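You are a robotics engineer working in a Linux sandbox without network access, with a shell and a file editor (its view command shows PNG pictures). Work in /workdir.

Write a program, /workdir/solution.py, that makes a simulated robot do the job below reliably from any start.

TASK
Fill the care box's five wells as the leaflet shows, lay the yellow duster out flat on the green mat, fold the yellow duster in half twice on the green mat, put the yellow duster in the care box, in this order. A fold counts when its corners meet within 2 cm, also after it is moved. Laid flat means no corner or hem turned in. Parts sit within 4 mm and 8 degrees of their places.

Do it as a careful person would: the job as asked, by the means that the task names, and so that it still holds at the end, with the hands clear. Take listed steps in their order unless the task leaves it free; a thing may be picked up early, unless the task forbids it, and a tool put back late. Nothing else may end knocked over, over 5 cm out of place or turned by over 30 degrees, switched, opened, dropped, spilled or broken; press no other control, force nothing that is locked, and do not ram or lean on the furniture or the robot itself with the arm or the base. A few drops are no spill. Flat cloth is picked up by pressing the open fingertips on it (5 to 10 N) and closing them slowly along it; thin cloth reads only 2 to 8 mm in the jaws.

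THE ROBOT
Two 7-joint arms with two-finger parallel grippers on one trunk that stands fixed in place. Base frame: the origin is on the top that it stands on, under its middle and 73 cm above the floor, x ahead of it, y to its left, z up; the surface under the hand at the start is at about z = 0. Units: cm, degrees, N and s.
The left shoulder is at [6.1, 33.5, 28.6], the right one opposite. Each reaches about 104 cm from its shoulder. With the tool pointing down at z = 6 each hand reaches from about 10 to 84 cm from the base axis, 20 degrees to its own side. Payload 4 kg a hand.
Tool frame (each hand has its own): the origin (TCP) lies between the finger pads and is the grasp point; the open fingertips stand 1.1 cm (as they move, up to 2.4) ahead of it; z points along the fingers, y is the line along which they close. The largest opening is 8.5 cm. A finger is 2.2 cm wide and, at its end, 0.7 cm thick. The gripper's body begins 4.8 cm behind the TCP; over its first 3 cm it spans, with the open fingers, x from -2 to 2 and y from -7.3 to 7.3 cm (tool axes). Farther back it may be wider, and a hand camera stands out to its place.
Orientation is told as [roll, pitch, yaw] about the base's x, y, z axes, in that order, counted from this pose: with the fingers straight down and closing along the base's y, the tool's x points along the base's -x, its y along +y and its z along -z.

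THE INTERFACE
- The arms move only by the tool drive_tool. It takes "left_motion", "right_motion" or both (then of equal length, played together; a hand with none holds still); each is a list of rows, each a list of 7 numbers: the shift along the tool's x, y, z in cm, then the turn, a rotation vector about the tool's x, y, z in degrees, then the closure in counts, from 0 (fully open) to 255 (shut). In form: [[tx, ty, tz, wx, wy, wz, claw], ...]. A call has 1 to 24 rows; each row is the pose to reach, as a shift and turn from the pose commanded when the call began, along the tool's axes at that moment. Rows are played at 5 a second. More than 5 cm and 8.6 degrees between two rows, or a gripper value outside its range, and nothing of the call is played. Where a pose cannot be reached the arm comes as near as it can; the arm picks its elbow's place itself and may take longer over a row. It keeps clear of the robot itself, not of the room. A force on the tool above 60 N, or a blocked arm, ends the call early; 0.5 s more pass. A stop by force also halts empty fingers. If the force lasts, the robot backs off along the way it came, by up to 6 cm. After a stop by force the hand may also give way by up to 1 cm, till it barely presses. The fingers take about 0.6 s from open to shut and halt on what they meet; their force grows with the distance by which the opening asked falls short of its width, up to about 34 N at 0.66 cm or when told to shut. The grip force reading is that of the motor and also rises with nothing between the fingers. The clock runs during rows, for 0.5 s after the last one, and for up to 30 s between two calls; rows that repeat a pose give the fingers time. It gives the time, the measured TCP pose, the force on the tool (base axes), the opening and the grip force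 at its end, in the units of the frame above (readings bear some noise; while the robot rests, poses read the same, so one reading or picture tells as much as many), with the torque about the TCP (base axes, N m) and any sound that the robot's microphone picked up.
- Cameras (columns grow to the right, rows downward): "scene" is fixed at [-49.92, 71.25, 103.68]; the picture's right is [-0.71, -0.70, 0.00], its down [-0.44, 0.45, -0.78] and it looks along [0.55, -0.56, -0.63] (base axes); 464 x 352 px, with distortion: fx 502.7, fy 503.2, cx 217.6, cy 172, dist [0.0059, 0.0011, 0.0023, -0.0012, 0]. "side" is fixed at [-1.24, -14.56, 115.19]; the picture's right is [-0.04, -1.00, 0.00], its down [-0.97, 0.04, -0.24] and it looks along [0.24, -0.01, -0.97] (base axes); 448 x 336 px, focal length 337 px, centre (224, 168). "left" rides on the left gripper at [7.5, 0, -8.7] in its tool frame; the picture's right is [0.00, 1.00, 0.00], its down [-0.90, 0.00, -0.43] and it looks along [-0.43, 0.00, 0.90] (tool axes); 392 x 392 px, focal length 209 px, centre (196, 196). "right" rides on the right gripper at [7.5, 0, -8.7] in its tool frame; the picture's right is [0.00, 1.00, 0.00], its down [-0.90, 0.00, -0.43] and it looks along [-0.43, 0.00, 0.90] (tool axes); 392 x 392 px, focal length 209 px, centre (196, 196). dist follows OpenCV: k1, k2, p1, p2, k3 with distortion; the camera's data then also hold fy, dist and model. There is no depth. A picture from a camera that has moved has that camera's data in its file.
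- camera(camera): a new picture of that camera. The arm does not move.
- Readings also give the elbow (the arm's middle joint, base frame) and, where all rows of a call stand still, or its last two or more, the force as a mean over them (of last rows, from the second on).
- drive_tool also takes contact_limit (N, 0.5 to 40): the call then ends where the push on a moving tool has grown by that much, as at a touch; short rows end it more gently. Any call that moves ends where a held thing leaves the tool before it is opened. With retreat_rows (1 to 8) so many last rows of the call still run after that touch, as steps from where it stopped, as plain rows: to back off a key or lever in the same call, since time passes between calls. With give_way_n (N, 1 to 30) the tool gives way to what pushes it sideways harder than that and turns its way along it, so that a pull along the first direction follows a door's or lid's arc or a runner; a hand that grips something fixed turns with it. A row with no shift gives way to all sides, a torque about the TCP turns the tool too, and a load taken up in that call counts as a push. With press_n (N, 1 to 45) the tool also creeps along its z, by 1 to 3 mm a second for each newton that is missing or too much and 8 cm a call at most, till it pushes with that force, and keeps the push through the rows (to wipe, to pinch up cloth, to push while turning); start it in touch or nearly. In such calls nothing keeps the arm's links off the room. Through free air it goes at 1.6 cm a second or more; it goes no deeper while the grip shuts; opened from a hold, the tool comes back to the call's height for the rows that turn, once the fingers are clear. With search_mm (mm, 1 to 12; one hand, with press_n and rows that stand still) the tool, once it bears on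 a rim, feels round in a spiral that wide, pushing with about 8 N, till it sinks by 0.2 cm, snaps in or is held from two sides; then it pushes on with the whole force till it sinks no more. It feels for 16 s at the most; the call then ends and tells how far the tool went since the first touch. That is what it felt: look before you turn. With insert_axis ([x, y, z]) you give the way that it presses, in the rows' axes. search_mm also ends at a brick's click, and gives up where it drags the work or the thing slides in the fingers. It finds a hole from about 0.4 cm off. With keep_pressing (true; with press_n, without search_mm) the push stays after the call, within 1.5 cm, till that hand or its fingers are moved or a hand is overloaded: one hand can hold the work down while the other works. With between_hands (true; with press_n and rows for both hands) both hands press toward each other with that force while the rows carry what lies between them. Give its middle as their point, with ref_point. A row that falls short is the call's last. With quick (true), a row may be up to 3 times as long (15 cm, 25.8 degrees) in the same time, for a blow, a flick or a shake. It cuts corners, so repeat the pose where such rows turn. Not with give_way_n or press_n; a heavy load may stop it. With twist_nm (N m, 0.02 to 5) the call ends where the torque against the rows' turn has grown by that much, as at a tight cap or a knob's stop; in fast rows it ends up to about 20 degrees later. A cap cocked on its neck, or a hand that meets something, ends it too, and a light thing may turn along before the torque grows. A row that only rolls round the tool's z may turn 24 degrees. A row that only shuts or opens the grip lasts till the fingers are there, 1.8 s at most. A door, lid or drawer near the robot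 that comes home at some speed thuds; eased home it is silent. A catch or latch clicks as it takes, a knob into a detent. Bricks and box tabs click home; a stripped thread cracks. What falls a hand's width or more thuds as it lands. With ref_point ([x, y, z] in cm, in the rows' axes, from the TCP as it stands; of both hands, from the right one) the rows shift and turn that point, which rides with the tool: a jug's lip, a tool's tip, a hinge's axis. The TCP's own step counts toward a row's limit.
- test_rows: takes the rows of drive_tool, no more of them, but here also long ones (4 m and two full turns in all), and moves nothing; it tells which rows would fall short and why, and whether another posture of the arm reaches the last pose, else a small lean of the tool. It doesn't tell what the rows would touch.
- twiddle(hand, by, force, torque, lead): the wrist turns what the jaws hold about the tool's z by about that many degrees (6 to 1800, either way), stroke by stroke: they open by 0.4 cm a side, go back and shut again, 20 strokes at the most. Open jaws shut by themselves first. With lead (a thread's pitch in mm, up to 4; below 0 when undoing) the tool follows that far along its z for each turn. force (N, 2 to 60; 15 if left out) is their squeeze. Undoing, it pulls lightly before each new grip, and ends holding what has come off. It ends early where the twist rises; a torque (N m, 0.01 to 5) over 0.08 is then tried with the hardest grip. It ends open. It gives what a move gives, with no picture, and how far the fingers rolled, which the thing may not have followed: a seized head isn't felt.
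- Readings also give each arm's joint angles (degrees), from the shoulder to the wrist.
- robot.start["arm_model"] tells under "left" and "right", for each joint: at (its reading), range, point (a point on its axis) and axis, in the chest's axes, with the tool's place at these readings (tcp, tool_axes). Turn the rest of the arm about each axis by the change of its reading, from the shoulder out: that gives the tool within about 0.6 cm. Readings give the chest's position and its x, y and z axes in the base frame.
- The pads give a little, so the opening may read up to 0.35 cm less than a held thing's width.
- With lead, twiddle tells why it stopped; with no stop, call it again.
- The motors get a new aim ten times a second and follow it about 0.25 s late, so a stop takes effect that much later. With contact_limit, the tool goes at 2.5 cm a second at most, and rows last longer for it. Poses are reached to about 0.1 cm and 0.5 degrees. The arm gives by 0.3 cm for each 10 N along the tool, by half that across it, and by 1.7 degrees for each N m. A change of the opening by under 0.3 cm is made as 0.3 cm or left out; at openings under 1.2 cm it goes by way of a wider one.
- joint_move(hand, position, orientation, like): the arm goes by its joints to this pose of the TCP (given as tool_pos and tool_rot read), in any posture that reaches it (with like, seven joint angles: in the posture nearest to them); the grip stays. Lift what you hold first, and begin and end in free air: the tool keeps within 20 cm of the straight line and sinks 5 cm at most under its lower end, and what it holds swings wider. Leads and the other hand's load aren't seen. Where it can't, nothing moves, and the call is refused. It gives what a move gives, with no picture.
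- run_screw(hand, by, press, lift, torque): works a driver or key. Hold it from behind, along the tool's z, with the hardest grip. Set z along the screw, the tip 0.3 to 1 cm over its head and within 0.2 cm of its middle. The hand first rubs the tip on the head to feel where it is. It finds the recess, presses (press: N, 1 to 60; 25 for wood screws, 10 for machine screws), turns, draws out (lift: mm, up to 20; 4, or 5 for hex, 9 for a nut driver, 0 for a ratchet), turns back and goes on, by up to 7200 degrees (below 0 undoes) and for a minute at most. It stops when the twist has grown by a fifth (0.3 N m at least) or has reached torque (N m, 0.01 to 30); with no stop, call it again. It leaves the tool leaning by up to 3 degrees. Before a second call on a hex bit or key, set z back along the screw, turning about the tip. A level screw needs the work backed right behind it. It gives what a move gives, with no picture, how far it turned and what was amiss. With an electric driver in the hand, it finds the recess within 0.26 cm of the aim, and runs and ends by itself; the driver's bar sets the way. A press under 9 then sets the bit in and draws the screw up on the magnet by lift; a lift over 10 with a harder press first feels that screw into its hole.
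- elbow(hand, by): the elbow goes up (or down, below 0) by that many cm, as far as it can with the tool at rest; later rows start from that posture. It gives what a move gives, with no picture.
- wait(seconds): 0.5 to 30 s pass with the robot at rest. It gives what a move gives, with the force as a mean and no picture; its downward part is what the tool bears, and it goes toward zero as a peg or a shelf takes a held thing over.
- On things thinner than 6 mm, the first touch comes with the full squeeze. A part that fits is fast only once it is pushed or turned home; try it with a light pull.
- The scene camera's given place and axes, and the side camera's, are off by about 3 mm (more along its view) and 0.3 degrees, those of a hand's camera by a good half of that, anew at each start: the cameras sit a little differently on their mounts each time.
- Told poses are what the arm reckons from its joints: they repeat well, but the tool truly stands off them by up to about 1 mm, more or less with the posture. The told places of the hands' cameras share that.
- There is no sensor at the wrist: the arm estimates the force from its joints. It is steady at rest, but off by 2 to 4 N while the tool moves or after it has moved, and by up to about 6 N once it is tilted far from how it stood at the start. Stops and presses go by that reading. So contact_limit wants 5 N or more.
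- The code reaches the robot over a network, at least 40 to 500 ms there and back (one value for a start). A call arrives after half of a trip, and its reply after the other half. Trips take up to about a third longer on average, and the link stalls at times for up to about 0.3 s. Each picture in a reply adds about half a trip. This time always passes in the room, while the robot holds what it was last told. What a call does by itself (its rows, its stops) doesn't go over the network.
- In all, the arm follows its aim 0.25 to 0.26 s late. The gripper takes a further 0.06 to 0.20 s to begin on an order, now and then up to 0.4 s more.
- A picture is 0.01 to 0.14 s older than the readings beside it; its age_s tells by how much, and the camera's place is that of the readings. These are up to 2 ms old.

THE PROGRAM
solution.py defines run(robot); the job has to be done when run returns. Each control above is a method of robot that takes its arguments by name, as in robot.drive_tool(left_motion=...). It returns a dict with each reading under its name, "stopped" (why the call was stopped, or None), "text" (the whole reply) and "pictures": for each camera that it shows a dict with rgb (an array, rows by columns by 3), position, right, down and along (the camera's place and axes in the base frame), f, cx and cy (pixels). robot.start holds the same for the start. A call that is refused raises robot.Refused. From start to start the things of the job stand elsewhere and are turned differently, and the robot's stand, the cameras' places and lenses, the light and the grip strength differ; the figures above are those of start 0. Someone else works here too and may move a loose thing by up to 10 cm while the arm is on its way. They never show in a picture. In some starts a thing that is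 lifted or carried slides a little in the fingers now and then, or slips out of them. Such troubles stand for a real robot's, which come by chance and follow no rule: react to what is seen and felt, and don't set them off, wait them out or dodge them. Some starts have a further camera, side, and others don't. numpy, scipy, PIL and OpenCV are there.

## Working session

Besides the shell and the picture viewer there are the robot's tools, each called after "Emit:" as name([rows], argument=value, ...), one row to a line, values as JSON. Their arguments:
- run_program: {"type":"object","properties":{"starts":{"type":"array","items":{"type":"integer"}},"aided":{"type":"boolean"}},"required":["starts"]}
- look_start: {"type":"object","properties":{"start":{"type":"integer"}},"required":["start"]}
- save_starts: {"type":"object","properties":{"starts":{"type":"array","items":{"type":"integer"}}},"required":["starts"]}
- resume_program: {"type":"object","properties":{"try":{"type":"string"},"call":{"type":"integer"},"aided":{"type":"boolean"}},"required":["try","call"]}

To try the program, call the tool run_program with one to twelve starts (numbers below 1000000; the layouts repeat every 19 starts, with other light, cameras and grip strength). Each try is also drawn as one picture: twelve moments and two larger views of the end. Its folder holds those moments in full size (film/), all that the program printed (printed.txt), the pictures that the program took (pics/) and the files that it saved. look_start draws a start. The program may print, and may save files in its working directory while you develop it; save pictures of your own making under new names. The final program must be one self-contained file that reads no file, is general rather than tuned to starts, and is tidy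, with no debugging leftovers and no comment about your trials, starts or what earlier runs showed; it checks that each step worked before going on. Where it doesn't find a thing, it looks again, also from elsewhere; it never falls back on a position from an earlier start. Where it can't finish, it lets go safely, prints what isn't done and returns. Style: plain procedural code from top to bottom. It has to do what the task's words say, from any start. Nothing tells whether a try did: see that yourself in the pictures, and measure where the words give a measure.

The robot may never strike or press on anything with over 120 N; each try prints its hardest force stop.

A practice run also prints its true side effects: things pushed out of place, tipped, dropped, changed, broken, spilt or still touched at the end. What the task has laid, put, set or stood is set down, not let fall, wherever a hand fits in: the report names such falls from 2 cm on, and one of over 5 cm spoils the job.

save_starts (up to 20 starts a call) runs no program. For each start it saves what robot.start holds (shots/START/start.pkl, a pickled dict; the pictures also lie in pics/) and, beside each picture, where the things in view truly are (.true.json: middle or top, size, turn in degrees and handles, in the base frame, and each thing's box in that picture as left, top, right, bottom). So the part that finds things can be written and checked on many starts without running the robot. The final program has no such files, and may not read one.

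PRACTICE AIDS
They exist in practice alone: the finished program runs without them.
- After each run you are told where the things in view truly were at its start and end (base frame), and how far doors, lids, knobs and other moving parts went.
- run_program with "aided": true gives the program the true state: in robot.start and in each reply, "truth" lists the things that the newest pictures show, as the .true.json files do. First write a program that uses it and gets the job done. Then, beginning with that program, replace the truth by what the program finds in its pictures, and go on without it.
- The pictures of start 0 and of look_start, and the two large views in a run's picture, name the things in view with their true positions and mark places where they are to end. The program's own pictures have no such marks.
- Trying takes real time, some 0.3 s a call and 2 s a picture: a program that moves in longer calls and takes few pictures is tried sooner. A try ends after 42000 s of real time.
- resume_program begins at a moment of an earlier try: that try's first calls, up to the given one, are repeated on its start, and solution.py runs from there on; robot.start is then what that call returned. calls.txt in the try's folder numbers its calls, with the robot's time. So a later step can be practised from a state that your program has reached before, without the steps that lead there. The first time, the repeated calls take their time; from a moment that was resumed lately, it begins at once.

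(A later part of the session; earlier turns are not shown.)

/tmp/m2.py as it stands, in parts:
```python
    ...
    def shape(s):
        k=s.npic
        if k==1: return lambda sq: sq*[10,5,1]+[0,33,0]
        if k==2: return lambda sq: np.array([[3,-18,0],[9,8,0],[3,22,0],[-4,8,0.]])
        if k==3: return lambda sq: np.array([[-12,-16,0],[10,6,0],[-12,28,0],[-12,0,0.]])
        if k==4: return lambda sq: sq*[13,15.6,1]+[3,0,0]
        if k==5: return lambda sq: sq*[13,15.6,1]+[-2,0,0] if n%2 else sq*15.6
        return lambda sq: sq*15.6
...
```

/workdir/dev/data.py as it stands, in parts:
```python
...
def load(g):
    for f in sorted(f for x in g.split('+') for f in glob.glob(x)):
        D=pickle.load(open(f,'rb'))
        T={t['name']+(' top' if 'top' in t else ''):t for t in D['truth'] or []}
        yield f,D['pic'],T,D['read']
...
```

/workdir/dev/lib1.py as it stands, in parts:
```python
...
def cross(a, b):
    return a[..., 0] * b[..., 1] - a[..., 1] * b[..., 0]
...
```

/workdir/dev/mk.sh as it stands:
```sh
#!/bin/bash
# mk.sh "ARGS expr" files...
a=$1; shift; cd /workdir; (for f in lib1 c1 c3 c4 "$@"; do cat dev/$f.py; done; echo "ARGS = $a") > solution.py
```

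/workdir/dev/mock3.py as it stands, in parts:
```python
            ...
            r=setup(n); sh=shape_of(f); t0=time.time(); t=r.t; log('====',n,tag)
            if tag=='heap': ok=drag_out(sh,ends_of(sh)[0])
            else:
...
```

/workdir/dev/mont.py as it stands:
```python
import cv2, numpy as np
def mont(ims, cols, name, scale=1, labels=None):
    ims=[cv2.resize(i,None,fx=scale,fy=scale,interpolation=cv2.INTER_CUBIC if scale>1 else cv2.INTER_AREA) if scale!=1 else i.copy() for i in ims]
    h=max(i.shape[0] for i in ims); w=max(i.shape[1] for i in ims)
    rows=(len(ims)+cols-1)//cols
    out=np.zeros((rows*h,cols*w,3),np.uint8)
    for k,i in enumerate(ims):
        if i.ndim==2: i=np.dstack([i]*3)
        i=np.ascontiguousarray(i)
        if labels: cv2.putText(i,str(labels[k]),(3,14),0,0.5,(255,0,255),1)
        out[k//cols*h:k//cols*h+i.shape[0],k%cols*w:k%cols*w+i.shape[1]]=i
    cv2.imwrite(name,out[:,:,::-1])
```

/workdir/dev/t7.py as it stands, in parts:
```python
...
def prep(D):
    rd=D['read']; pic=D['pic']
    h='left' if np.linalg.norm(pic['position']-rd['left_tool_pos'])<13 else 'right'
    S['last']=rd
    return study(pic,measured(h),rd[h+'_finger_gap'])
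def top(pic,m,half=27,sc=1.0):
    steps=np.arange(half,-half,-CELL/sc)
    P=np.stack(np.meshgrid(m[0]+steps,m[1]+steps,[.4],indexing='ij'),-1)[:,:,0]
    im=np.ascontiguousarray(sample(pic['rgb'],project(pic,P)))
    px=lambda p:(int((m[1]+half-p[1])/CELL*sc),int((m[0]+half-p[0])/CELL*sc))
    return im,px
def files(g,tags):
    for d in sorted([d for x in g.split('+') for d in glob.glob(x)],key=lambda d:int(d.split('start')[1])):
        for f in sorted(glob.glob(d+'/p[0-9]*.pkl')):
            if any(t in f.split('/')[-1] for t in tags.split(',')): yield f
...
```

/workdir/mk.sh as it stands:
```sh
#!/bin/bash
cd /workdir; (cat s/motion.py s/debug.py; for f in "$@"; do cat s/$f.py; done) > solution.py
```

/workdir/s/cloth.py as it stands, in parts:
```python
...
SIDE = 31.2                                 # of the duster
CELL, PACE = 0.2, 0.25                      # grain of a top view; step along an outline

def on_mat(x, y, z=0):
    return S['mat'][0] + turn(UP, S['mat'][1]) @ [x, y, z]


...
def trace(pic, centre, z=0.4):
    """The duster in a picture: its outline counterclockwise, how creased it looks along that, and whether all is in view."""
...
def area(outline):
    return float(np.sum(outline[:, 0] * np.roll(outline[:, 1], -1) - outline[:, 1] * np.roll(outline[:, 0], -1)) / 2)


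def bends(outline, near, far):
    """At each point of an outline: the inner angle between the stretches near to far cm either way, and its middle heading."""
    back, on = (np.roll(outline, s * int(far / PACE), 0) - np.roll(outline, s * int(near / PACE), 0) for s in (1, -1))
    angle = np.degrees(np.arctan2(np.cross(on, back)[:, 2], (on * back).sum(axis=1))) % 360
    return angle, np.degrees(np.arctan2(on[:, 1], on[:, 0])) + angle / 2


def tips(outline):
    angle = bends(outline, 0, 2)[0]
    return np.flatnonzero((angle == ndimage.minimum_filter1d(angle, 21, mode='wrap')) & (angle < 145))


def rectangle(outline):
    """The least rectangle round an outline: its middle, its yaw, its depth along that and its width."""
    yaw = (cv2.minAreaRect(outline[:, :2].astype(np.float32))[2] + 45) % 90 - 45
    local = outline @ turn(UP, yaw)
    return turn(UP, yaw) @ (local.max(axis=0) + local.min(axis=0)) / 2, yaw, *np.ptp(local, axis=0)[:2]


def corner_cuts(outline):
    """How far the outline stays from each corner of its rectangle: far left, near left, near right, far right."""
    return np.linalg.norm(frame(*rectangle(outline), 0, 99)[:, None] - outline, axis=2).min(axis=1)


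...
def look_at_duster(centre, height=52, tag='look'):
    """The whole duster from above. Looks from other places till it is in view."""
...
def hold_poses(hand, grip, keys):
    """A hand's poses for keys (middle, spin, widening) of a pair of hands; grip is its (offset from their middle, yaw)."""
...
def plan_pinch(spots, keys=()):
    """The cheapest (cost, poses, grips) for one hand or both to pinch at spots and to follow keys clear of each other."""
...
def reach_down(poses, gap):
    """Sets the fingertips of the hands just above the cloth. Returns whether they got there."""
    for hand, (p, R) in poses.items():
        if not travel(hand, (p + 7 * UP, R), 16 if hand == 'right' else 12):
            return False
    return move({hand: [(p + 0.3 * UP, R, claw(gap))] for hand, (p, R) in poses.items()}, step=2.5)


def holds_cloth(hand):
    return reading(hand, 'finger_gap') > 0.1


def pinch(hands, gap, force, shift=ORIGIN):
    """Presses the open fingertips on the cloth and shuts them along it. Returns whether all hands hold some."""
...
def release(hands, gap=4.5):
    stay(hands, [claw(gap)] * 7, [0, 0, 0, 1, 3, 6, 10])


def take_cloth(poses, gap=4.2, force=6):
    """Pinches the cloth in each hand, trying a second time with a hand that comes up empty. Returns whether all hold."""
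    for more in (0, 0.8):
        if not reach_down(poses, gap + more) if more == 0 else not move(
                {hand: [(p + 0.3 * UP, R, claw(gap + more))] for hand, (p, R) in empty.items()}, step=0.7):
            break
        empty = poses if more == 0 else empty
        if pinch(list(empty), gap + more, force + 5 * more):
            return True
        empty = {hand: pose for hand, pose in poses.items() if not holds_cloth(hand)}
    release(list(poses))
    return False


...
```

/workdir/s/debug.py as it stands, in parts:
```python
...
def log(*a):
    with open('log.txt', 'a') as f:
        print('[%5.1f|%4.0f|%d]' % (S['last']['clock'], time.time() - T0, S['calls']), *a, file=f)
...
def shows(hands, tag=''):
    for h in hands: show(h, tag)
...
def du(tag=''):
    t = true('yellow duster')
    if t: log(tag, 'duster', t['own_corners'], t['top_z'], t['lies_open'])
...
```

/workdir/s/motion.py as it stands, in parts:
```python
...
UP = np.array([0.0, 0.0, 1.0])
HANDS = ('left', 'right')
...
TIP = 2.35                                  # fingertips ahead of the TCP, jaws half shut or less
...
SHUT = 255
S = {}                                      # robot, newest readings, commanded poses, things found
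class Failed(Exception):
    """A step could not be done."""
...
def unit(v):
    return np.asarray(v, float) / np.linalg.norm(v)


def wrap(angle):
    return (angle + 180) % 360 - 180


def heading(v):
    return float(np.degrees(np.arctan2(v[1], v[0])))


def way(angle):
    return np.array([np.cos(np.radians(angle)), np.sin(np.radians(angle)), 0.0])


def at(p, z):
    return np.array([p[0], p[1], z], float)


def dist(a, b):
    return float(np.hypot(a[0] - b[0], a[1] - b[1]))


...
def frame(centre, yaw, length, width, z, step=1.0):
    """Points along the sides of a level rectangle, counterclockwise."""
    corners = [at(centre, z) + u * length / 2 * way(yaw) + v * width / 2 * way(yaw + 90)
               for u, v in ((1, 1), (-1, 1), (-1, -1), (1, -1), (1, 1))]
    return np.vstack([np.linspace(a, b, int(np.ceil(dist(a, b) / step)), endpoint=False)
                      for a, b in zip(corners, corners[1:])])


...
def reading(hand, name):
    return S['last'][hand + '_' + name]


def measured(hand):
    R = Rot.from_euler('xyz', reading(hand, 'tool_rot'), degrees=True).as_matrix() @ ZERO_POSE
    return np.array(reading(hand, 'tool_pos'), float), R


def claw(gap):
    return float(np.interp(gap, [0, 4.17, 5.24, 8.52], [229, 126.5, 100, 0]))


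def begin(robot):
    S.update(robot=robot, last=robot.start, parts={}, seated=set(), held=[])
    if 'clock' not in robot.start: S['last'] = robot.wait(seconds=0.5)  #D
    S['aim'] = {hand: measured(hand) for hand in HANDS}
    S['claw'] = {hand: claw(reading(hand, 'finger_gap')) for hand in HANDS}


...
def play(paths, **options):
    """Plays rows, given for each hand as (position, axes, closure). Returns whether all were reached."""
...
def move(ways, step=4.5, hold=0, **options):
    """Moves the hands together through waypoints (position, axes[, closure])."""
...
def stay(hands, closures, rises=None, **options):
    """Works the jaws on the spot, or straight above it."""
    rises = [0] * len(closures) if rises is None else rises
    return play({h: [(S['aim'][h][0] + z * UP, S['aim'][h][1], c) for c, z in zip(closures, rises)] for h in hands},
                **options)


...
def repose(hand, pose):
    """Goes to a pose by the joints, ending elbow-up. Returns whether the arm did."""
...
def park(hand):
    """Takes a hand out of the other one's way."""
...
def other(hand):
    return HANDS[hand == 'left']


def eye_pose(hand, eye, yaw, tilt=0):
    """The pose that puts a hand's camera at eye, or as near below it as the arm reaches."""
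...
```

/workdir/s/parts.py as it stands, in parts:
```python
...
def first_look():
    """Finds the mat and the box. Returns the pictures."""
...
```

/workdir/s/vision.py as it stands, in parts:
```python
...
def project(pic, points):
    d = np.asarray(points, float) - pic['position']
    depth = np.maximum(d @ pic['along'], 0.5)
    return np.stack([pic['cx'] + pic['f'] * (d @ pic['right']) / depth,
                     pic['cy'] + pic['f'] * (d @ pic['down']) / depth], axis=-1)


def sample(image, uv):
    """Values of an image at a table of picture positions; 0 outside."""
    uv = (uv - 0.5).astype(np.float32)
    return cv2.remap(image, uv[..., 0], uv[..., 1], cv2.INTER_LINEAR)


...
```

View /workdir/v/a.png

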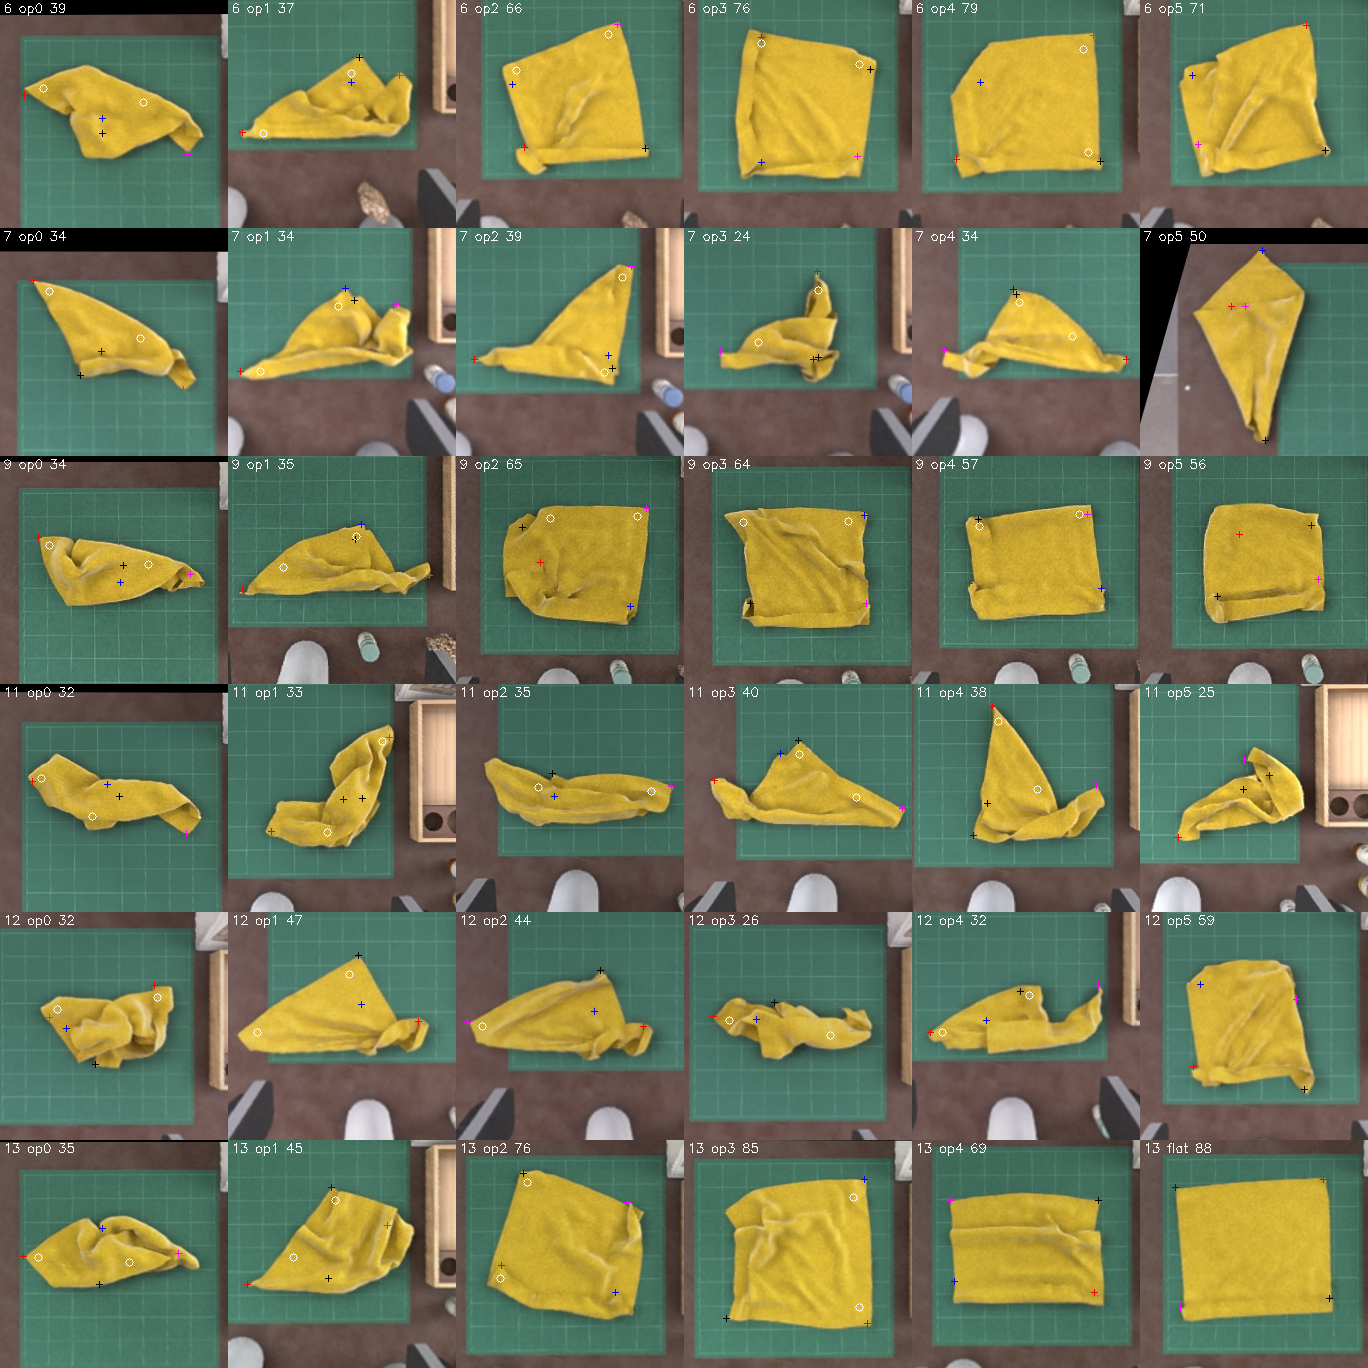

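```bash
cd /workdir && for n in 0 3 5; do echo == $n; sed -n '/FLAT/,$p' runs/023_start$n/log.txt | sed 's/array//g' | cut -c1-200; done; python3 dev/t8.py 'runs/023_start[035]' flat 2.2 20
```

```text
== 0
[149.3| 763|60] FLAT 1 spin 7 cost 6 [(-97, 0), (83, 0)]
[167.3| 844|67] pinched [0.24, 0.24] [0.24, 0.24]
[174.6| 919|69] laid duster [[51.2, 21.8, 0.3], [52.6, -7.5, 0.3], [24.7, -6.6, 0.3], [29.3, 24.6, 0.3]] 2.5 0.8
[177.2| 939|70] ironed left [53.95, 21.57, 2.71] F [-1.4, 0.6, -1.2] gap 5.64 gf 0.2 q [ -6  50 -32  95  34  45  48]
[177.2| 939|70] ironed right [54.14, -6.38, 2.67] F [-0.1, 1.1, 0.6] gap 5.68 gf 0.0 q [29 51  1 83 -1 47 62]
[177.2| 939|70] ironed duster [[50.6, 23.1, 0.3], [55.9, -6.7, 0.3], [24.8, -6.5, 0.3], [29.3, 24.7, 0.3]] 2.9 0.83
[187.1| 964|76] flat duster [[51.4, 23.5, 0.3], [55.9, -6.7, 0.3], [24.8, -6.5, 0.3], [29.3, 24.7, 0.3]] 3.0 0.84
[187.1| 964|76] area 811 rect [40.77  8.37  0.  ] -1.8464126586914062 30.6730197745542 31.615468067007072 [4.11 3.41 0.75 1.49]
[187.1| 964|76] RESULT False
== 3
[151.6| 955|61] FLAT 2 spin -4 cost 4 [(4, 0), (4, 0)]
[168.7|1041|68] pinched [0.53, 0.43] [0.53, 0.4]
[175.1|1079|70] laid duster [[22.5, 37.3, 1.6], [22.9, 6.4, 0.3], [53.6, 8.1, 1.6], [51.6, 36.4, 0.3]] 1.8 0.95
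[177.3|1093|71] ironed left [51.51, 38.07, 2.91] F [-1.3, -2.9, 2.3] gap 5.05 gf 0.8 q [-16  43 -14 103  16  36  -8]
[177.3|1093|71] ironed right [51.49, 6.3, 2.6] F [-0.2, 2.7, 1.3] gap 5.05 gf 0.7 q [ 39  56  -3  70   3  55 -43]
[177.3|1093|71] ironed duster [[22.3, 37.2, 1.1], [23.1, 6.4, 0.3], [54.5, 8.5, 0.3], [52.0, 37.3, 0.3]] 1.5 0.95
[185.7|1115|77] flat duster [[22.2, 37.2, 1.1], [23.3, 6.4, 0.3], [54.5, 7.8, 0.3], [52.8, 37.7, 0.3]] 1.5 0.97
[185.7|1115|77] area 959 rect [38.06 22.5   0.  ] 2.6883044242858887 31.43076607151351 31.616196261045857 [1.71 0.88 0.7  0.49]
[185.7|1115|77] RESULT False
== 5
[235.3|1341|95] FLAT 2 spin -8 cost 13 [(8, 0), (8, 8)]
[255.1|1448|102] pinched [0.29, 0.4] [0.29, 0.4]
[262.1|1496|104] laid duster [[53.4, 46.1, 1.0], [25.3, 46.2, 0.3], [25.0, 15.8, 0.3], [52.6, 18.1, 0.3]] 3.1 0.88
[264.6|1511|105] ironed left [51.19, 47.94, 2.66] F [-0.1, -1.4, 0.3] gap 5.09 gf 1.0 q [-28  45 -16 100  19  38   2]
[264.6|1511|105] ironed right [51.11, 16.6, 2.4] F [-0.8, 0.1, 0.2] gap 5.04 gf 0.0 q [ 48  64   2  51  -2  63 -47]
[264.6|1511|105] ironed duster [[52.8, 46.8, 0.3], [25.5, 46.1, 0.3], [24.3, 15.7, 0.3], [52.7, 15.1, 0.3]] 3.2 0.9
[273.9|1531|111] flat duster [[53.6, 46.5, 0.4], [25.5, 46.1, 0.3], [24.3, 15.7, 0.3], [55.8, 16.8, 0.3]] 2.6 0.93
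[273.9|1531|111] area 916 rect [39.85 30.98  0.  ] 0.0 31.188081917726244 31.80000000000046 [2.32 1.7  0.76 1.7 ]
[273.9|1531|111] RESULT False
```

View /workdir/v/a.png

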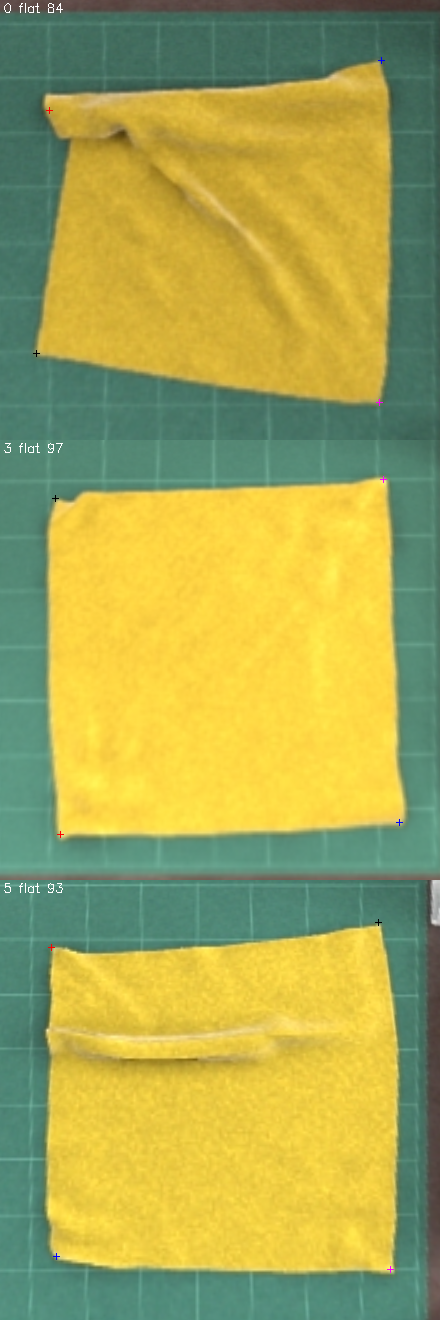

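```bash
cd /workdir && cat > dev/t9.py <<'EOF'
exec(open('dev/t7.py').read().split("if __name__")[0])
def feats(pic,sh,k):
    o=sh['outline']; n=len(o)
    a=[bends(o,*r)[0][k] for r in ((0,2),(.75,4),(3,8))]
    dev=[]
    for s in (1,-1):
        run=o[(k+s*np.arange(3,33))%n]; dev.append(np.abs(np.cross(run-run[0],unit(run[-1]-run[0]))[:,2]).max())
    inw=bends(o,.75,4)[1]
    near=(k+np.r_[-20:-3,4:21])%n; nrm=np.array([way(h) for h in bends(o,0,.75)[1][near]])
    tone=np.log(pic['rgb'].astype(np.float32)[...,1]+10); red=np.log(pic['rgb'].astype(np.float32)[...,0]+10)
    g=lambda d,im=tone: sample(im,project(pic,(o[near]+d*nrm+[0,0,.4])[None]))[0]
    return [abs(a[0]-100),abs(a[1]-90),abs(a[2]-90),max(dev),min(dev),100*sh['creases'][k],np.mean(g(-2.2)-g(-.7)),np.mean(np.abs(g(.6,red)-g(1.8,red)))]
X=[];Y=[];I=[]
for f in files('runs/012_start*+runs/023_start*'+('+'+sys.argv[1] if len(sys.argv)>1 else ''),'heap,op,flat'):
    D=pickle.load(open(f,'rb')); pic=prep(D); t=[t for t in D['truth'] or [] if 'duster' in t['name']]
    if not t: continue
    sh=trace(pic,t[0]['centre'])
    if not sh: continue
    for k in tips(sh['outline']):
        d=min(dist(sh['outline'][k],c) for c in t[0]['own_corners'])
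        X.append(feats(pic,sh,k)); Y.append(d); I.append(f)
X=np.array(X);Y=np.array(Y); y=Y<1.2; print(len(y),y.sum())
names='a2 a4 a8 devmax devmin crease shadow rim'.split()
for i,nm in enumerate(names): print(nm,np.percentile(X[y,i],[10,50,90]),np.percentile(X[Y>2,i],[10,50,90]))
from scipy.optimize import minimize
def fit(cols):
    m=(Y<1.2)|(Y>2); A=np.c_[X[m][:,cols],np.ones(m.sum())]; s=2*y[m]-1
    w=minimize(lambda w:np.logaddexp(0,-s*(A@w)).mean(),np.zeros(A.shape[1])).x; p=A@w
    print([names[c] for c in cols],np.round(w,3).tolist(),'loss %.3f'%np.logaddexp(0,-s*p).mean(),[(th,int((p[y[m]]>th).sum()),int((p[~y[m]]>th).sum())) for th in (0,1,1.5)])
for c in ([1],[5],[1,5],[0,1,5],[1,3,5],[0,1,3,5],[1,5,6],[1,3,5,6],[0,1,3,5,6],list(range(8))): fit(c)
EOF
python3 dev/t9.py
```

```text
841 321
a2 [ 1.71  9.05 31.38] [ 4.96 23.88 41.8 ]
a4 [ 1.53  7.4  43.87] [ 5.05 25.42 53.54]
a8 [ 0.93 13.65 57.08] [ 3.73 28.76 67.2 ]
devmax [0.13 0.61 1.75] [0.25 1.09 2.12]
devmin [0.07 0.19 0.98] [0.1  0.34 1.05]
crease [ 2.2   5.48 12.42] [ 4.82 10.08 20.9 ]
shadow [0.01 0.08 0.16] [-0.02  0.12  0.19]
rim [0.02 0.04 0.1 ] [0.02 0.07 0.17]
['a4'] [-0.035, 0.369] loss 0.630 [(0, 189, 112), (1, 0, 0), (1.5, 0, 0)]
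['crease'] [-0.183, 1.191] loss 0.588 [(0, 186, 113), (1, 0, 0), (1.5, 0, 0)]
['a4', 'crease'] [-0.023, -0.156, 1.474] loss 0.571 [(0, 186, 110), (1, 47, 4), (1.5, 0, 0)]
['a2', 'a4', 'crease'] [-0.065, 0.01, -0.171, 2.057] loss 0.535 [(0, 203, 93), (1, 97, 11), (1.5, 20, 0)]
['a4', 'devmax', 'crease'] [-0.022, -0.289, -0.142, 1.604] loss 0.567 [(0, 185, 101), (1, 69, 4), (1.5, 0, 0)]
['a2', 'a4', 'devmax', 'crease'] [-0.065, 0.011, -0.253, -0.158, 2.17] loss 0.533 [(0, 202, 89), (1, 93, 13), (1.5, 30, 1)]
['a4', 'crease', 'shadow'] [-0.023, -0.155, -1.313, 1.58] loss 0.568 [(0, 189, 110), (1, 57, 3), (1.5, 0, 0)]
['a4', 'devmax', 'crease', 'shadow'] [-0.021, -0.298, -0.141, -1.352, 1.72] loss 0.565 [(0, 185, 101), (1, 72, 5), (1.5, 0, 0)]
['a2', 'a4', 'devmax', 'crease', 'shadow'] [-0.063, 0.01, -0.259, -0.158, -0.711, 2.221] loss 0.532 [(0, 200, 87), (1, 96, 13), (1.5, 35, 0)]
['a2', 'a4', 'a8', 'devmax', 'devmin', 'crease', 'shadow', 'rim'] [-0.065, 0.006, -0.001, -0.448, 0.717, -0.231, -0.759, 9.381, 2.286] loss 0.520 [(0, 207, 87), (1, 105, 21), (1.5, 47, 0)]
```

```bash
cd /workdir && cp s/cloth.py dev/cloth_v1.py && python3 - <<'EOF'
src=open('s/cloth.py').read()
head=src[:src.index('def take_cloth(')]
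new='''def take_cloth(poses, centre, gap, force, layers=(0.1, 9)):
    """Pinches the cloth in each hand. A hand whose jaws read outside layers tries again. Returns whether all hold some."""
    if not reach_down(poses, gap):
        return False
    pinch(list(poses), gap, force)
    for hand, (p, R) in poses.items():
        for attempt in (1, 2, 3):
            bite = reading(hand, 'finger_gap')
            if layers[0] < bite < (layers[1] if attempt < 3 else 9):
                break
            inward, opening, push = (0.6, gap + 0.4 * attempt, force + 2) if bite < layers[0] + 0.01 else (-0.6, 2.6, force - 2)
            p = p + inward * way(heading(centre - p))
            stay([hand], [claw(opening)] * 3, [-0.8, -0.8, 0.5])
            move({hand: [(p + 0.3 * UP, R)]}, step=1)
            pinch([hand], opening, push)
    if all(holds_cloth(hand) for hand in poses):
        return True
    release(list(poses))
    return False


def swing(grips, keys, step=4.5, **options):
    """Takes the hands that hold the cloth through keys (middle, spin, widening). Returns whether they got through."""
    fine = [keys[0]]
    for a, b in zip(keys, keys[1:]):
        count = int(np.ceil(max(np.linalg.norm(b[0] - a[0]) / 9, abs(b[1] - a[1]) / 20, abs(b[2] - a[2]) / 6, 0.1)))
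        fine += [[u + (v - u) * (k + 1) / count for u, v in zip(a, b)] for k in range(count)]
    return move({hand: hold_poses(hand, grip, fine) for hand, grip in grips.items()}, step=step, **options)


def lift_way(start, top, spin):
    """Keys from the table up to top, turning by spin on the way."""
    return [(at(start, 8), 0, 0), (at(0.7 * start + 0.3 * top, 0.75 * top[2]), 0.3 * spin, 0),
            (at(0.3 * start + 0.7 * top, top[2] + 1), 0.7 * spin, 0), (top, spin, 0)]


def lay_way(end, toward, length, run):
    """Places through which the top of a hanging cloth goes, so that its lower hem trails and it comes to lie straight."""
    return [at(end - s * way(toward), z) for s, z in ((run, length + 2.5), (run - 7, length - 2), (4, 2.6), (0, 1.1))]


def lay(grips, places, spin, more=0):
    """Draws the hanging cloth down onto the table, also if a hand loses it on the way."""
    keys = [(place, spin, more) for place in places]
    if not swing(grips, keys[1:], step=3.2):
        swing(grips, keys[-2:], step=3.2)


# ---------------------------------------------------------------- spreading the duster

def tip_spot(outline, index):
    """A place for a pinch just inside a point of the outline, and the heading inward there."""
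    angle, inward = (values[index] for values in bends(outline, 0.75, 4))
    depth = np.clip(1.7 / np.sin(np.radians(min(angle, 180)) / 2), 1.9, 3)
    return at(outline[index] + depth * way(inward), 0.3), inward


def thin_ends(shape):
    """Points of the outline that stand out and look like one layer; the best first."""
    outline = shape['outline']
    merit = np.linalg.norm(outline - outline.mean(axis=0), axis=1) - 200 * shape['creases']
    merit -= [max([0] + [9 - dist(point, place) for place in S['held']]) for point in outline]
    peaks = np.flatnonzero(merit == ndimage.maximum_filter1d(merit, 41, mode='wrap'))
    near = [min(tips(outline), key=lambda k: dist(outline[k], outline[peak]), default=peak) for peak in peaks]
    return [k if dist(outline[k], outline[peak]) < 3 else peak
            for _, k, peak in sorted(zip(-merit[peaks], near, peaks))]


def drag_out(shape, index):
    """Hangs the duster from one point and trails it across the mat, so that a corner comes last. Returns whether it did."""
    place, inward = tip_spot(shape['outline'], index)
    places = [on_mat(2, y, z) for y, z in ((33, 45), (25, 41), (14, 32), (-11, 3), (-14, 1.2))]
    cost, poses, grips = plan_pinch({'left': (place, inward + 90, 0.3)}, [(places[0], 0, 0), (places[-1], 0, 0)])
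    log('DRAG', place, 'cost %.0f' % cost, grips and round(wrap(grips['left'][1])))  #D
    if cost == np.inf or not take_cloth(poses, shape['outline'].mean(axis=0), 3.2, 6, ONE_LAYER):
        return False
    swing(grips, lift_way(place, places[0], 0), hold=1)
    lay(grips, places, 0)
    release(['left'])
    S.update(held=[places[-1]], trail=90, repeats=0)
    return True


def hem_pairs(shape):
    """Stretches (cost, from, to) of the outline that may be a hem, with a corner at one end at least; the likeliest first."""
    outline, count, ends = shape['outline'], len(shape['outline']), tips(shape['outline'])
    doubt = 100 * shape['creases'] + 10
    doubt[ends] += np.minimum(0.3 * np.abs(bends(outline, 0, 2)[0][ends] - 100), 9) - 10
    depth = outline @ way(S['trail'])
    doubt[ends] -= 4 * (depth[ends] > depth.max() - 3)
    pairs = set()
    for a in ends:
        for sense in (1, -1):
            options = []
            for steps in range(int(14 / PACE), min(int(40 / PACE), count // 2)):
                run = (a + sense * np.arange(steps + 1)) % count
                b, chord = run[-1], outline[run[-1]] - outline[a]
                span = np.linalg.norm(chord)
                if 15 < span < 33.5 and (b in ends or steps % 6 == 0):
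                    bulge = sense * np.cross(outline[run] - outline[a], chord / span)[:, 2]
                    held = sum(any(dist(outline[k], place) < 7 for place in S['held']) for k in (a, b))
                    parallel = abs(chord @ way(S['trail'])) < 0.5 * span
                    cost = (doubt[a] + doubt[b] + 0.5 * min(doubt[a], doubt[b]) + 3 * bulge.max() - 3 * bulge.min()
                            + max(0, 30.5 - span) + (0, 0, 12)[held] + 5 * S['repeats'] * parallel * (span < 29.5))
                    options.append((round(cost, 1), *(a, b)[::sense]))
            pairs.update(sorted(options)[:1])
    return sorted(pairs)


def plan_lay(shape, a, b):
    """How both hands take a stretch of the outline and lay the duster out behind it, the stretch leading."""
    outline = shape['outline']
    out = heading(outline[b] - outline[a]) - 90
    spots = []
    for k in (a, b):
        place, inward = tip_spot(outline, k)
        if area(outline) > 0.55 * SIDE ** 2:
            spots.append((place - 0.35 * way(out), out, 0.8))
        else:
            spots.append((place, inward + 90 * (k in tips(outline)), 0.3))
    span = dist(spots[0][0], spots[1][0])
    length = float(np.hypot(27.7, max(0, 27 - span)))
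    plans = []
    for toward, (right, left) in ((0, spots), (180, spots[::-1])):
        spin = wrap(toward - out)
        x = max(on_mat(13.5, 0)[0], NEAREST + length + 9) if toward == 0 else max(on_mat(-13.5, 0)[0], NEAREST + 6)
        places = lay_way(at([x, on_mat(0, max(span, 24) / 2 - 13)[1]], 0), toward, length, length + 9)
        if abs(spin) < 125:
            cost, poses, grips = plan_pinch({'left': left, 'right': right}, [(places[0], spin, 0), (places[-1], spin, 0)])
            plans.append(dict(cost=cost + 0.1 * abs(spin), poses=poses, grips=grips, spin=spin, places=places, span=span,
                              start=(left[0] + right[0]) / 2, toward=toward))
    return min(plans, key=lambda plan: plan['cost'])


def lay_out(shape):
    """Lifts the duster by its likeliest hem, draws that taut and lays the rest out behind it. Returns whether it did."""
    pairs = hem_pairs(shape)[:3]
    log('pairs', [(float(c), shape['outline'][a][:2].round().tolist(), shape['outline'][b][:2].round().tolist()) for c, a, b in pairs])  #D
    plans = [(cost, plan_lay(shape, a, b)) for cost, a, b in pairs if cost < pairs[0][0] + 15]
    cost, plan = min(((cost + 0.08 * plan['cost'], plan) for cost, plan in plans), key=lambda p: p[0], default=(np.inf, None))
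    if cost == np.inf:
        return False
    grips, places, spin = plan['grips'], plan['places'], plan['spin']
    log('TURN', *(plan['start'] + g[0] for g in grips.values()), 'span %.1f spin %.0f to %d cost %.0f' % (plan['span'], spin, plan['toward'], plan['cost']), *[(round(wrap(g[1])), round(np.degrees(np.arcsin(plan['poses'][h][1][2, 0])))) for h, g in grips.items()])  #D
    layers = ONE_LAYER if area(shape['outline']) < 0.55 * SIDE ** 2 else (0.1, 9)
    if not take_cloth(plan['poses'], shape['outline'].mean(axis=0), 3.1, 6, layers):
        return False
    swing(grips, lift_way(plan['start'], places[0], spin), hold=2)
    more = draw_taut(grips, places[0], spin, plan['span']) if plan['span'] < 26.8 else 0.2
    if S.get('shake'): shake(grips)  #D
    du('hang')  #D
    lay(grips, [place + more / 2 * way(90) for place in places], spin, more)
    du('laid')  #D
    release(HANDS)
    S.update(held=[measured(hand)[0] for hand in HANDS], trail=plan['toward'] + 180,
             repeats=(S['repeats'] if abs(spin) < 40 else 0) + 1)
    return True


def shake(grips):  #D
    stay(list(grips), [SHUT] * 9, [6, 6, 0, 0, 6, 6, 0, 0, 0], quick=True)  #D


def draw_taut(grips, top, spin, span):
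    """Moves the left hand away from the right one till the cloth pulls on that. Returns by how much."""
    most, rest = 33 - span, reading('right', 'wrist_force')[1]
    p, R = measured('left')
    for _ in range(3):
        done = swing({'left': grips['left']}, [(top + most / 2 * way(90), spin, most)], step=0.5, contact_limit=5)
        pull = reading('right', 'wrist_force')[1] - rest
        log('pull %.1f' % pull, measured('left')[0], [reading(h, 'finger_gap') for h in HANDS])  #D
        if done or pull > 1.3 or not all(holds_cloth(hand) for hand in HANDS):
            break
    after = measured('left')
    more = (after[0] + TIP * after[1][:, 2] - p - TIP * R[:, 2])[1]
    log('taut %.1f -> %.1f' % (span, span + more))  #D
    return more - 0.8


def stretch(ends):
    """Sets a shut hand on the cloth inside each of two points and strokes outward over them."""
    outs = {'left': unit(ends[0] - ends[1]), 'right': unit(ends[1] - ends[0])}
    spots = {hand: (at(end + 1.5 * outs[hand], 0.4), heading(outs[hand]) + 90, 0.05) for hand, end in zip(HANDS, ends)}
    cost, poses, _ = plan_pinch(spots)
    log('GRIPS', *ends, 'cost %.0f' % cost)  #D
    starts = poses and {hand: (p - 4.5 * outs[hand], R) for hand, (p, R) in poses.items()}
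    if starts and reach_down(starts, 0):
        play({hand: [(S['aim'][hand][0] + s * outs[hand], R, SHUT) for s in [0] * 4 + list(np.arange(0.5, 4.6, 0.5))]
              for hand, (p, R) in starts.items()}, press_n=5)
        shows(HANDS, 'wiped'); du('wiped')  #D
        stay(HANDS, [SHUT] * 3, [1, 4, 9])


def corners(outline):
    """The points of an outline nearest to its rectangle's corners: far left, near left, near right, far right."""
    return outline[np.linalg.norm(frame(*rectangle(outline), 0, 99)[:, None] - outline, axis=2).argmin(axis=1)]


def is_flat(outline):
    return min(rectangle(outline)[2:]) > 30.5 and corner_cuts(outline).max() < 1.3 and area(outline) > 955


def spread():
    """Lays the duster out flat on the mat. Returns its outline."""
    shape = look_at_duster(on_mat(-8, 33), 46, 'heap')
    S.update(held=[], trail=90, repeats=0)
    stalls = strokes = 0
    for n in range(S.get('most', 16)):
        outline = shape['outline']
        if is_flat(outline):
            return outline
        share = area(outline) / SIDE ** 2
        if share > 0.87 and strokes < 2:
            far_left, near_left, near_right, far_right = corners(outline)
            stretch((near_left, far_right) if strokes else (far_left, near_right))
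            strokes += 1
        else:
            if share < 0.45 and stalls % 4 == 0 or not lay_out(shape):
                ends = thin_ends(shape)
                if n == 0 and S.get('side') and shape['creases'][ends[0]] > 0.036:  #D
                    ends = [int(np.argmin(outline[:, 1] + 0.5 * np.abs(outline[:, 0] - outline[:, 0].mean())))] + ends  #D
                any(drag_out(shape, index) for index in ends[:2])
            stalls, strokes = stalls + 1 if share < 0.45 else 1, 0
        shape = look_at_duster(on_mat(2, 5) if len(S['held']) == 1 else on_mat(0, 0), tag='op%d' % n)
    raise Failed('the duster does not come to lie flat')
'''
head=head.replace("CELL, PACE = 0.2, 0.25  ","NEAREST = 15.0                              # hanging cloth is clear of the robot's feet from here on\nONE_LAYER = (0.1, 0.3)                      # what the jaws read on it\nCELL, PACE = 0.2, 0.25  ")
open('s/cloth.py','w').write(head+new)
EOF
cat > s/x3.py <<'EOF'


def run(robot):
    begin(robot)
    key = int(round(robot.start['right_tool_pos'][0] * 100))
    try:
        first_look()
        for hand, y in (('right', -25), ('left', 15)):
            pose = eye_pose(hand, np.array([31, y, 46]), 0)
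            if not repose(hand, pose):
                park(other(hand))
                repose(hand, pose)
        S.update(shake=key % 3 == 0, side=key % 4 < 2, most=9)
        log('KEY', key % 4, S['shake'], S['mat'])
        spread()
        log('RESULT flat')
    except Failed as e:
        log('FAILED', e); print('FAILED', e)
EOF
./mk.sh vision places models parts cloth x3
python3 - <<'EOF'
s=open('dev/mock3.py').read()
s=s[:s.index("            if tag=='heap'")]+'''            S.update(held=[] if tag=='heap' else [on_mat(2,-14)] if tag=='op0' else [on_mat(-14,-11),on_mat(-14,12)],trail=90 if tag=='op0' else 0,repeats=int(tag not in('heap','op0')))
            if tag=='heap': ok=drag_out(sh,thin_ends(sh)[0])
            elif tag=='flat': c=corners(sh['outline']); ok=stretch(c[[0,2]]),stretch(c[[1,3]])
            else: ok=lay_out(sh)
            print(n,tag,ok,'%.1f/%.0f'%(time.time()-t0,r.t-t),end=' | ')
'''
open('dev/mock3.py','w').write(s)
EOF
python3 dev/mock3.py '023_start*' heap,op0,op1,op2,op3,flat 2>&1 | tail -30; grep -E "DRAG|TURN|GRIPS" /tmp/m3/log.txt | cut -c16-130 | awk 'NR%2==1'
```

```text
0 heap True 0.1/20 | 0 op0 True 1.2/37 | 0 op1 True 0.9/37 | 0 op2 True 1.0/34 | Traceback (most recent call last):
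  File "/workdir/dev/mock3.py", line 36, in <module>
    elif tag=='flat': c=corners(sh['outline']); ok=stretch(c[[0,2]]),stretch(c[[1,3]])
                                                   ~~~~~~~^^^^^^^^^^
  File "/workdir/solution.py", line 1576, in stretch
    cost, poses, _ = plan_pinch(spots)
                     ~~~~~~~~~~^^^^^^^
  File "/workdir/solution.py", line 1348, in plan_pinch
    choices = [pinch_choices(hand, spot, middle, keys, points) for hand, spot in spots.items()]
               ~~~~~~~~~~~~~^^^^^^^^^^^^^^^^^^^^^^^^^^^^^^^^^^
  File "/workdir/solution.py", line 1338, in pinch_choices
    if (min(slack(hand, p + z * UP, R) for z in (0, 7)) >= 0 and np.abs(np.diff(roll)).max() < 170
                                                                 ~~~~~~~~~~~~~~~~~~~~~~~~~^^
    return umr_maximum(a, axis, None, out, keepdims, initial, where)
ValueError: zero-size array to reduction operation maximum which has no identity
DRAG [25.47 39.2   0.3 ] cost 19 28
 TURN [41.4  12.82  0.3 ] [30.04 -8.23  0.3 ] span 23.9 spin 28 to 0 cost 11 (17, 0) (107, 0)
```

```bash
cd /workdir && sed -i 's/np.abs(np.diff(roll)).max() < 170/np.abs(np.diff(roll)).max(initial=0) < 170/' s/cloth.py && ./mk.sh vision places models parts cloth x3 && python3 dev/mock3.py '023_start*' heap,op0,op1,op2,op3,flat 2>&1 | tr '|' '\n' | grep -v " True " ; grep -E "DRAG|GRIPS" /tmp/m3/log.txt | cut -c14-130;  grep -E "TURN" /tmp/m3/log.txt | sed 's/.*span/span/' | cut -c1-70 | paste - - | head -30
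cat > dev/t10.py <<'EOF'
# chosen pairs drawn on saved pictures
exec(open('dev/t7.py').read().split("if __name__")[0])
rows={}
for f in files(sys.argv[1],sys.argv[2]):
    D=pickle.load(open(f,'rb')); pic=prep(D); t=[t for t in D['truth'] or [] if 'duster' in t['name']]
    m=t[0]['centre']; im,px=top(pic,m,24,.8); sh=trace(pic,m); o=sh['outline']; tag=f.split('_')[-1][:-4]
    lo=o[:,0].min()+2
    S.update(held=[o[o[:,1].argmin()]] if tag=='op0' else [],trail=90 if tag=='op0' else 0,repeats=int(tag!='op0'))
    for n,(c,a,b) in enumerate(hem_pairs(sh)[:2]): cv2.line(im,px(o[a]),px(o[b]),(255,255,255) if n==0 else (0,0,0),2-n)
    for k,c in enumerate(t[0]['own_corners']): cv2.drawMarker(im,px(c),(255,0,0),0,7)
    rows.setdefault(f.split('start')[1].split('/')[0],[]).append(im)
w=max(len(r) for r in rows.values())
mont([i for r in rows.values() for i in r+[r[0]*0]*(w-len(r))],2*w,'v/a.png')
EOF
python3 dev/t10.py 'runs/023_start*' op0,op1,op2,op3
```

```text
 0 flat (None, None) 0.4/33 
 3 flat (None, None) 0.4/33 
 5 flat (None, None) 0.4/33 
 Traceback (most recent call last):
  File "/workdir/dev/mock3.py", line 36, in <module>
    elif tag=='flat': c=corners(sh['outline']); ok=stretch(c[[0,2]]),stretch(c[[1,3]])
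                                                                     ~~~~~~~^^^^^^^^^^
  File "/workdir/solution.py", line 1583, in stretch
    stay(HANDS, [SHUT] * 3, [1, 4, 9])
    ~~~~^^^^^^^^^^^^^^^^^^^^^^^^^^^^^^
  File "/workdir/solution.py", line 174, in stay
    return play({h: [(S['aim'][h][0] + z * UP, S['aim'][h][1], c) for c, z in zip(closures, rises)] for h in hands},
  File "/workdir/solution.py", line 132, in play
    reply = S['last'] = S['robot'].drive_tool(**{h + '_motion': rows_for(h, part[h]) for h in part}, **options)
                        ~~~~~~~~~~~~~~~~~~~~~^^^^^^^^^^^^^^^^^^^^^^^^^^^^^^^^^^^^^^^^^^^^^^^^^^^^^^^^^^^^^^^^^^
  File "/workdir/dev/mock3.py", line 15, in drive_tool
    r=Mock.drive_tool(s,**kw); a,b=(limbs(h,*s.pose[h]) for h in HANDS)
  File "<string>", line 36, in drive_tool
AssertionError: ('left', array([ -3.66,  -0.  ,  -8.22,   0.  ,   0.  ,   0.  , 255.  ]), array([ -1.63,  -0.  ,  -3.65,   0.  ,   0.  ,   0.  , 255.  ]))
] DRAG [25.47 39.2   0.3 ] cost 19 28
0] GRIPS [52.59 23.12  0.  ] [25.31 -6.21  0.  ] cost 3
7] GRIPS [29.22 23.84  0.  ] [55.   -6.58  0.  ] cost 13
0] DRAG [33.62 49.72  0.3 ] cost 4 53
73] DRAG [22.15 60.66  0.3 ] cost 2 10
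55] DRAG [19.28 55.08  0.3 ] cost 11 40
18] GRIPS [52.1  37.58  0.  ] [23.64  6.48  0.  ] cost 2
25] GRIPS [22.42 37.07  0.  ] [54.32  7.87  0.  ] cost 30
38] DRAG [33.4  69.08  0.3 ] cost 3 57
21] DRAG [23.45 68.3   0.3 ] cost 2 13
04] GRIPS [53.19 46.15  0.  ] [24.46 15.79  0.  ] cost 2
11] GRIPS [25.7  45.95  0.  ] [54.98 16.67  0.  ] cost 24
24] DRAG [15.26 46.34  0.3 ] cost 27 38
06] DRAG [19.31 50.05  0.3 ] cost 19 21
90] DRAG [14.6  62.81  0.3 ] cost 2 17
73] DRAG [22.92 67.53  0.3 ] cost 4 57
53] DRAG [37.91 68.07  0.3 ] cost 3 53
33] DRAG [28.11 58.32  0.3 ] cost 5 70
017] GRIPS [47.95 36.07  0.  ] [22.84  3.84  0.  ] cost 2
024] GRIPS [20.95 34.61  0.  ] [50.12  5.41  0.  ] cost 30
span 25.9 spin -6 to 0 cost 5 (-95, 0) (68, 0)	span 23.9 spin 28 to 0 cost 11 (17, 0) (107, 0)
span 27.3 spin 7 to 0 cost 6 (-97, 0) (83, 0)	span 19.2 spin 7 to 180 cost 11 (96, 0) (-78, 0)
span 22.7 spin 116 to 180 cost 26 (-152, 0) (-58, 0)	span 22.1 spin -2 to 0 cost 8 (92, 0) (92, 0)
span 21.0 spin 82 to 180 cost 15 (8, 0) (8, 0)	span 22.1 spin 3 to 0 cost 15 (122, 0) (66, 0)
span 20.4 spin -33 to 0 cost 41 (68, -24) (12, 0)	span 27.0 spin -42 to 0 cost 49 (-66, -24) (150, 8)
span 26.5 spin -18 to 0 cost 19 (12, -8) (154, 0)	span 30.7 spin 18 to 180 cost 7 (-47, 0) (89, 0)
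span 26.5 spin -28 to 0 cost 28 (65, -16) (153, 0)	span 27.2 spin -5 to 0 cost 17 (80, 0) (95, 0)
span 12.5 spin 46 to 180 cost 62 (88, 0) (39, 32)	span 25.5 spin -42 to 0 cost 31 (98, -16) (-179, 0)
span 21.9 spin 86 to 0 cost 13 (-16, 0) (29, 0)	span 27.7 spin 15 to 0 cost 6 (41, 0) (97, 0)
span 18.7 spin 31 to 180 cost 27 (83, 0) (103, 16)	span 26.7 spin 109 to 180 cost 57 (-19, 0) (-34, -24)
span 21.4 spin 85 to 180 cost 80 (5, 0) (65, 16)	span 26.8 spin 6 to 0 cost 5 (84, 0) (84, 0)
span 23.8 spin 2 to 0 cost 6 (88, 0) (65, 0)	span 25.1 spin -34 to 0 cost 40 (-27, -16) (169, 0)
span 24.2 spin 77 to 0 cost 15 (13, 0) (13, 0)	span 26.5 spin 93 to 180 cost 17 (-3, 0) (-3, 0)
span 23.4 spin 23 to 0 cost 9 (55, 0) (54, 0)	span 23.3 spin -42 to 0 cost 41 (13, -24) (-173, 0)
span 20.1 spin 100 to 0 cost 18 (-44, 0) (29, 0)	span 22.1 spin -39 to 0 cost 38 (-90, -16) (20, 0)
span 22.5 spin 8 to 0 cost 4 (50, 0) (72, 0)	span 23.4 spin -31 to 0 cost 42 (61, -16) (164, 0)
span 17.2 spin 96 to 0 cost 31 (-6, -16) (-6, 0)	span 24.5 spin -1 to 0 cost 5 (91, 0) (91, 0)
span 22.6 spin 1 to 0 cost 5 (84, 0) (83, 0)	span 28.3 spin -40 to 0 cost 31 (17, -16) (135, 0)
span 30.4 spin 7 to 0 cost 14 (70, -8) (118, 0)	span 22.7 spin 34 to 0 cost 8 (1, 0) (103, 0)
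span 22.9 spin -10 to 0 cost 7 (81, 0) (145, 0)	span 26.1 spin -32 to 0 cost 37 (86, 0) (29, 16)
span 27.1 spin -13 to 0 cost 13 (71, 0) (27, 8)	span 27.5 spin -2 to 0 cost 7 (94, 0) (137, 0)
span 19.2 spin 10 to 180 cost 11 (85, 0) (105, 0)	span 22.3 spin -50 to 0 cost 59 (58, -32) (35, 0)
span 21.5 spin 106 to 180 cost 18 (-16, 0) (-16, 0)	span 26.8 spin -92 to 180 cost 24 (2, 0) (-178, 0)
```

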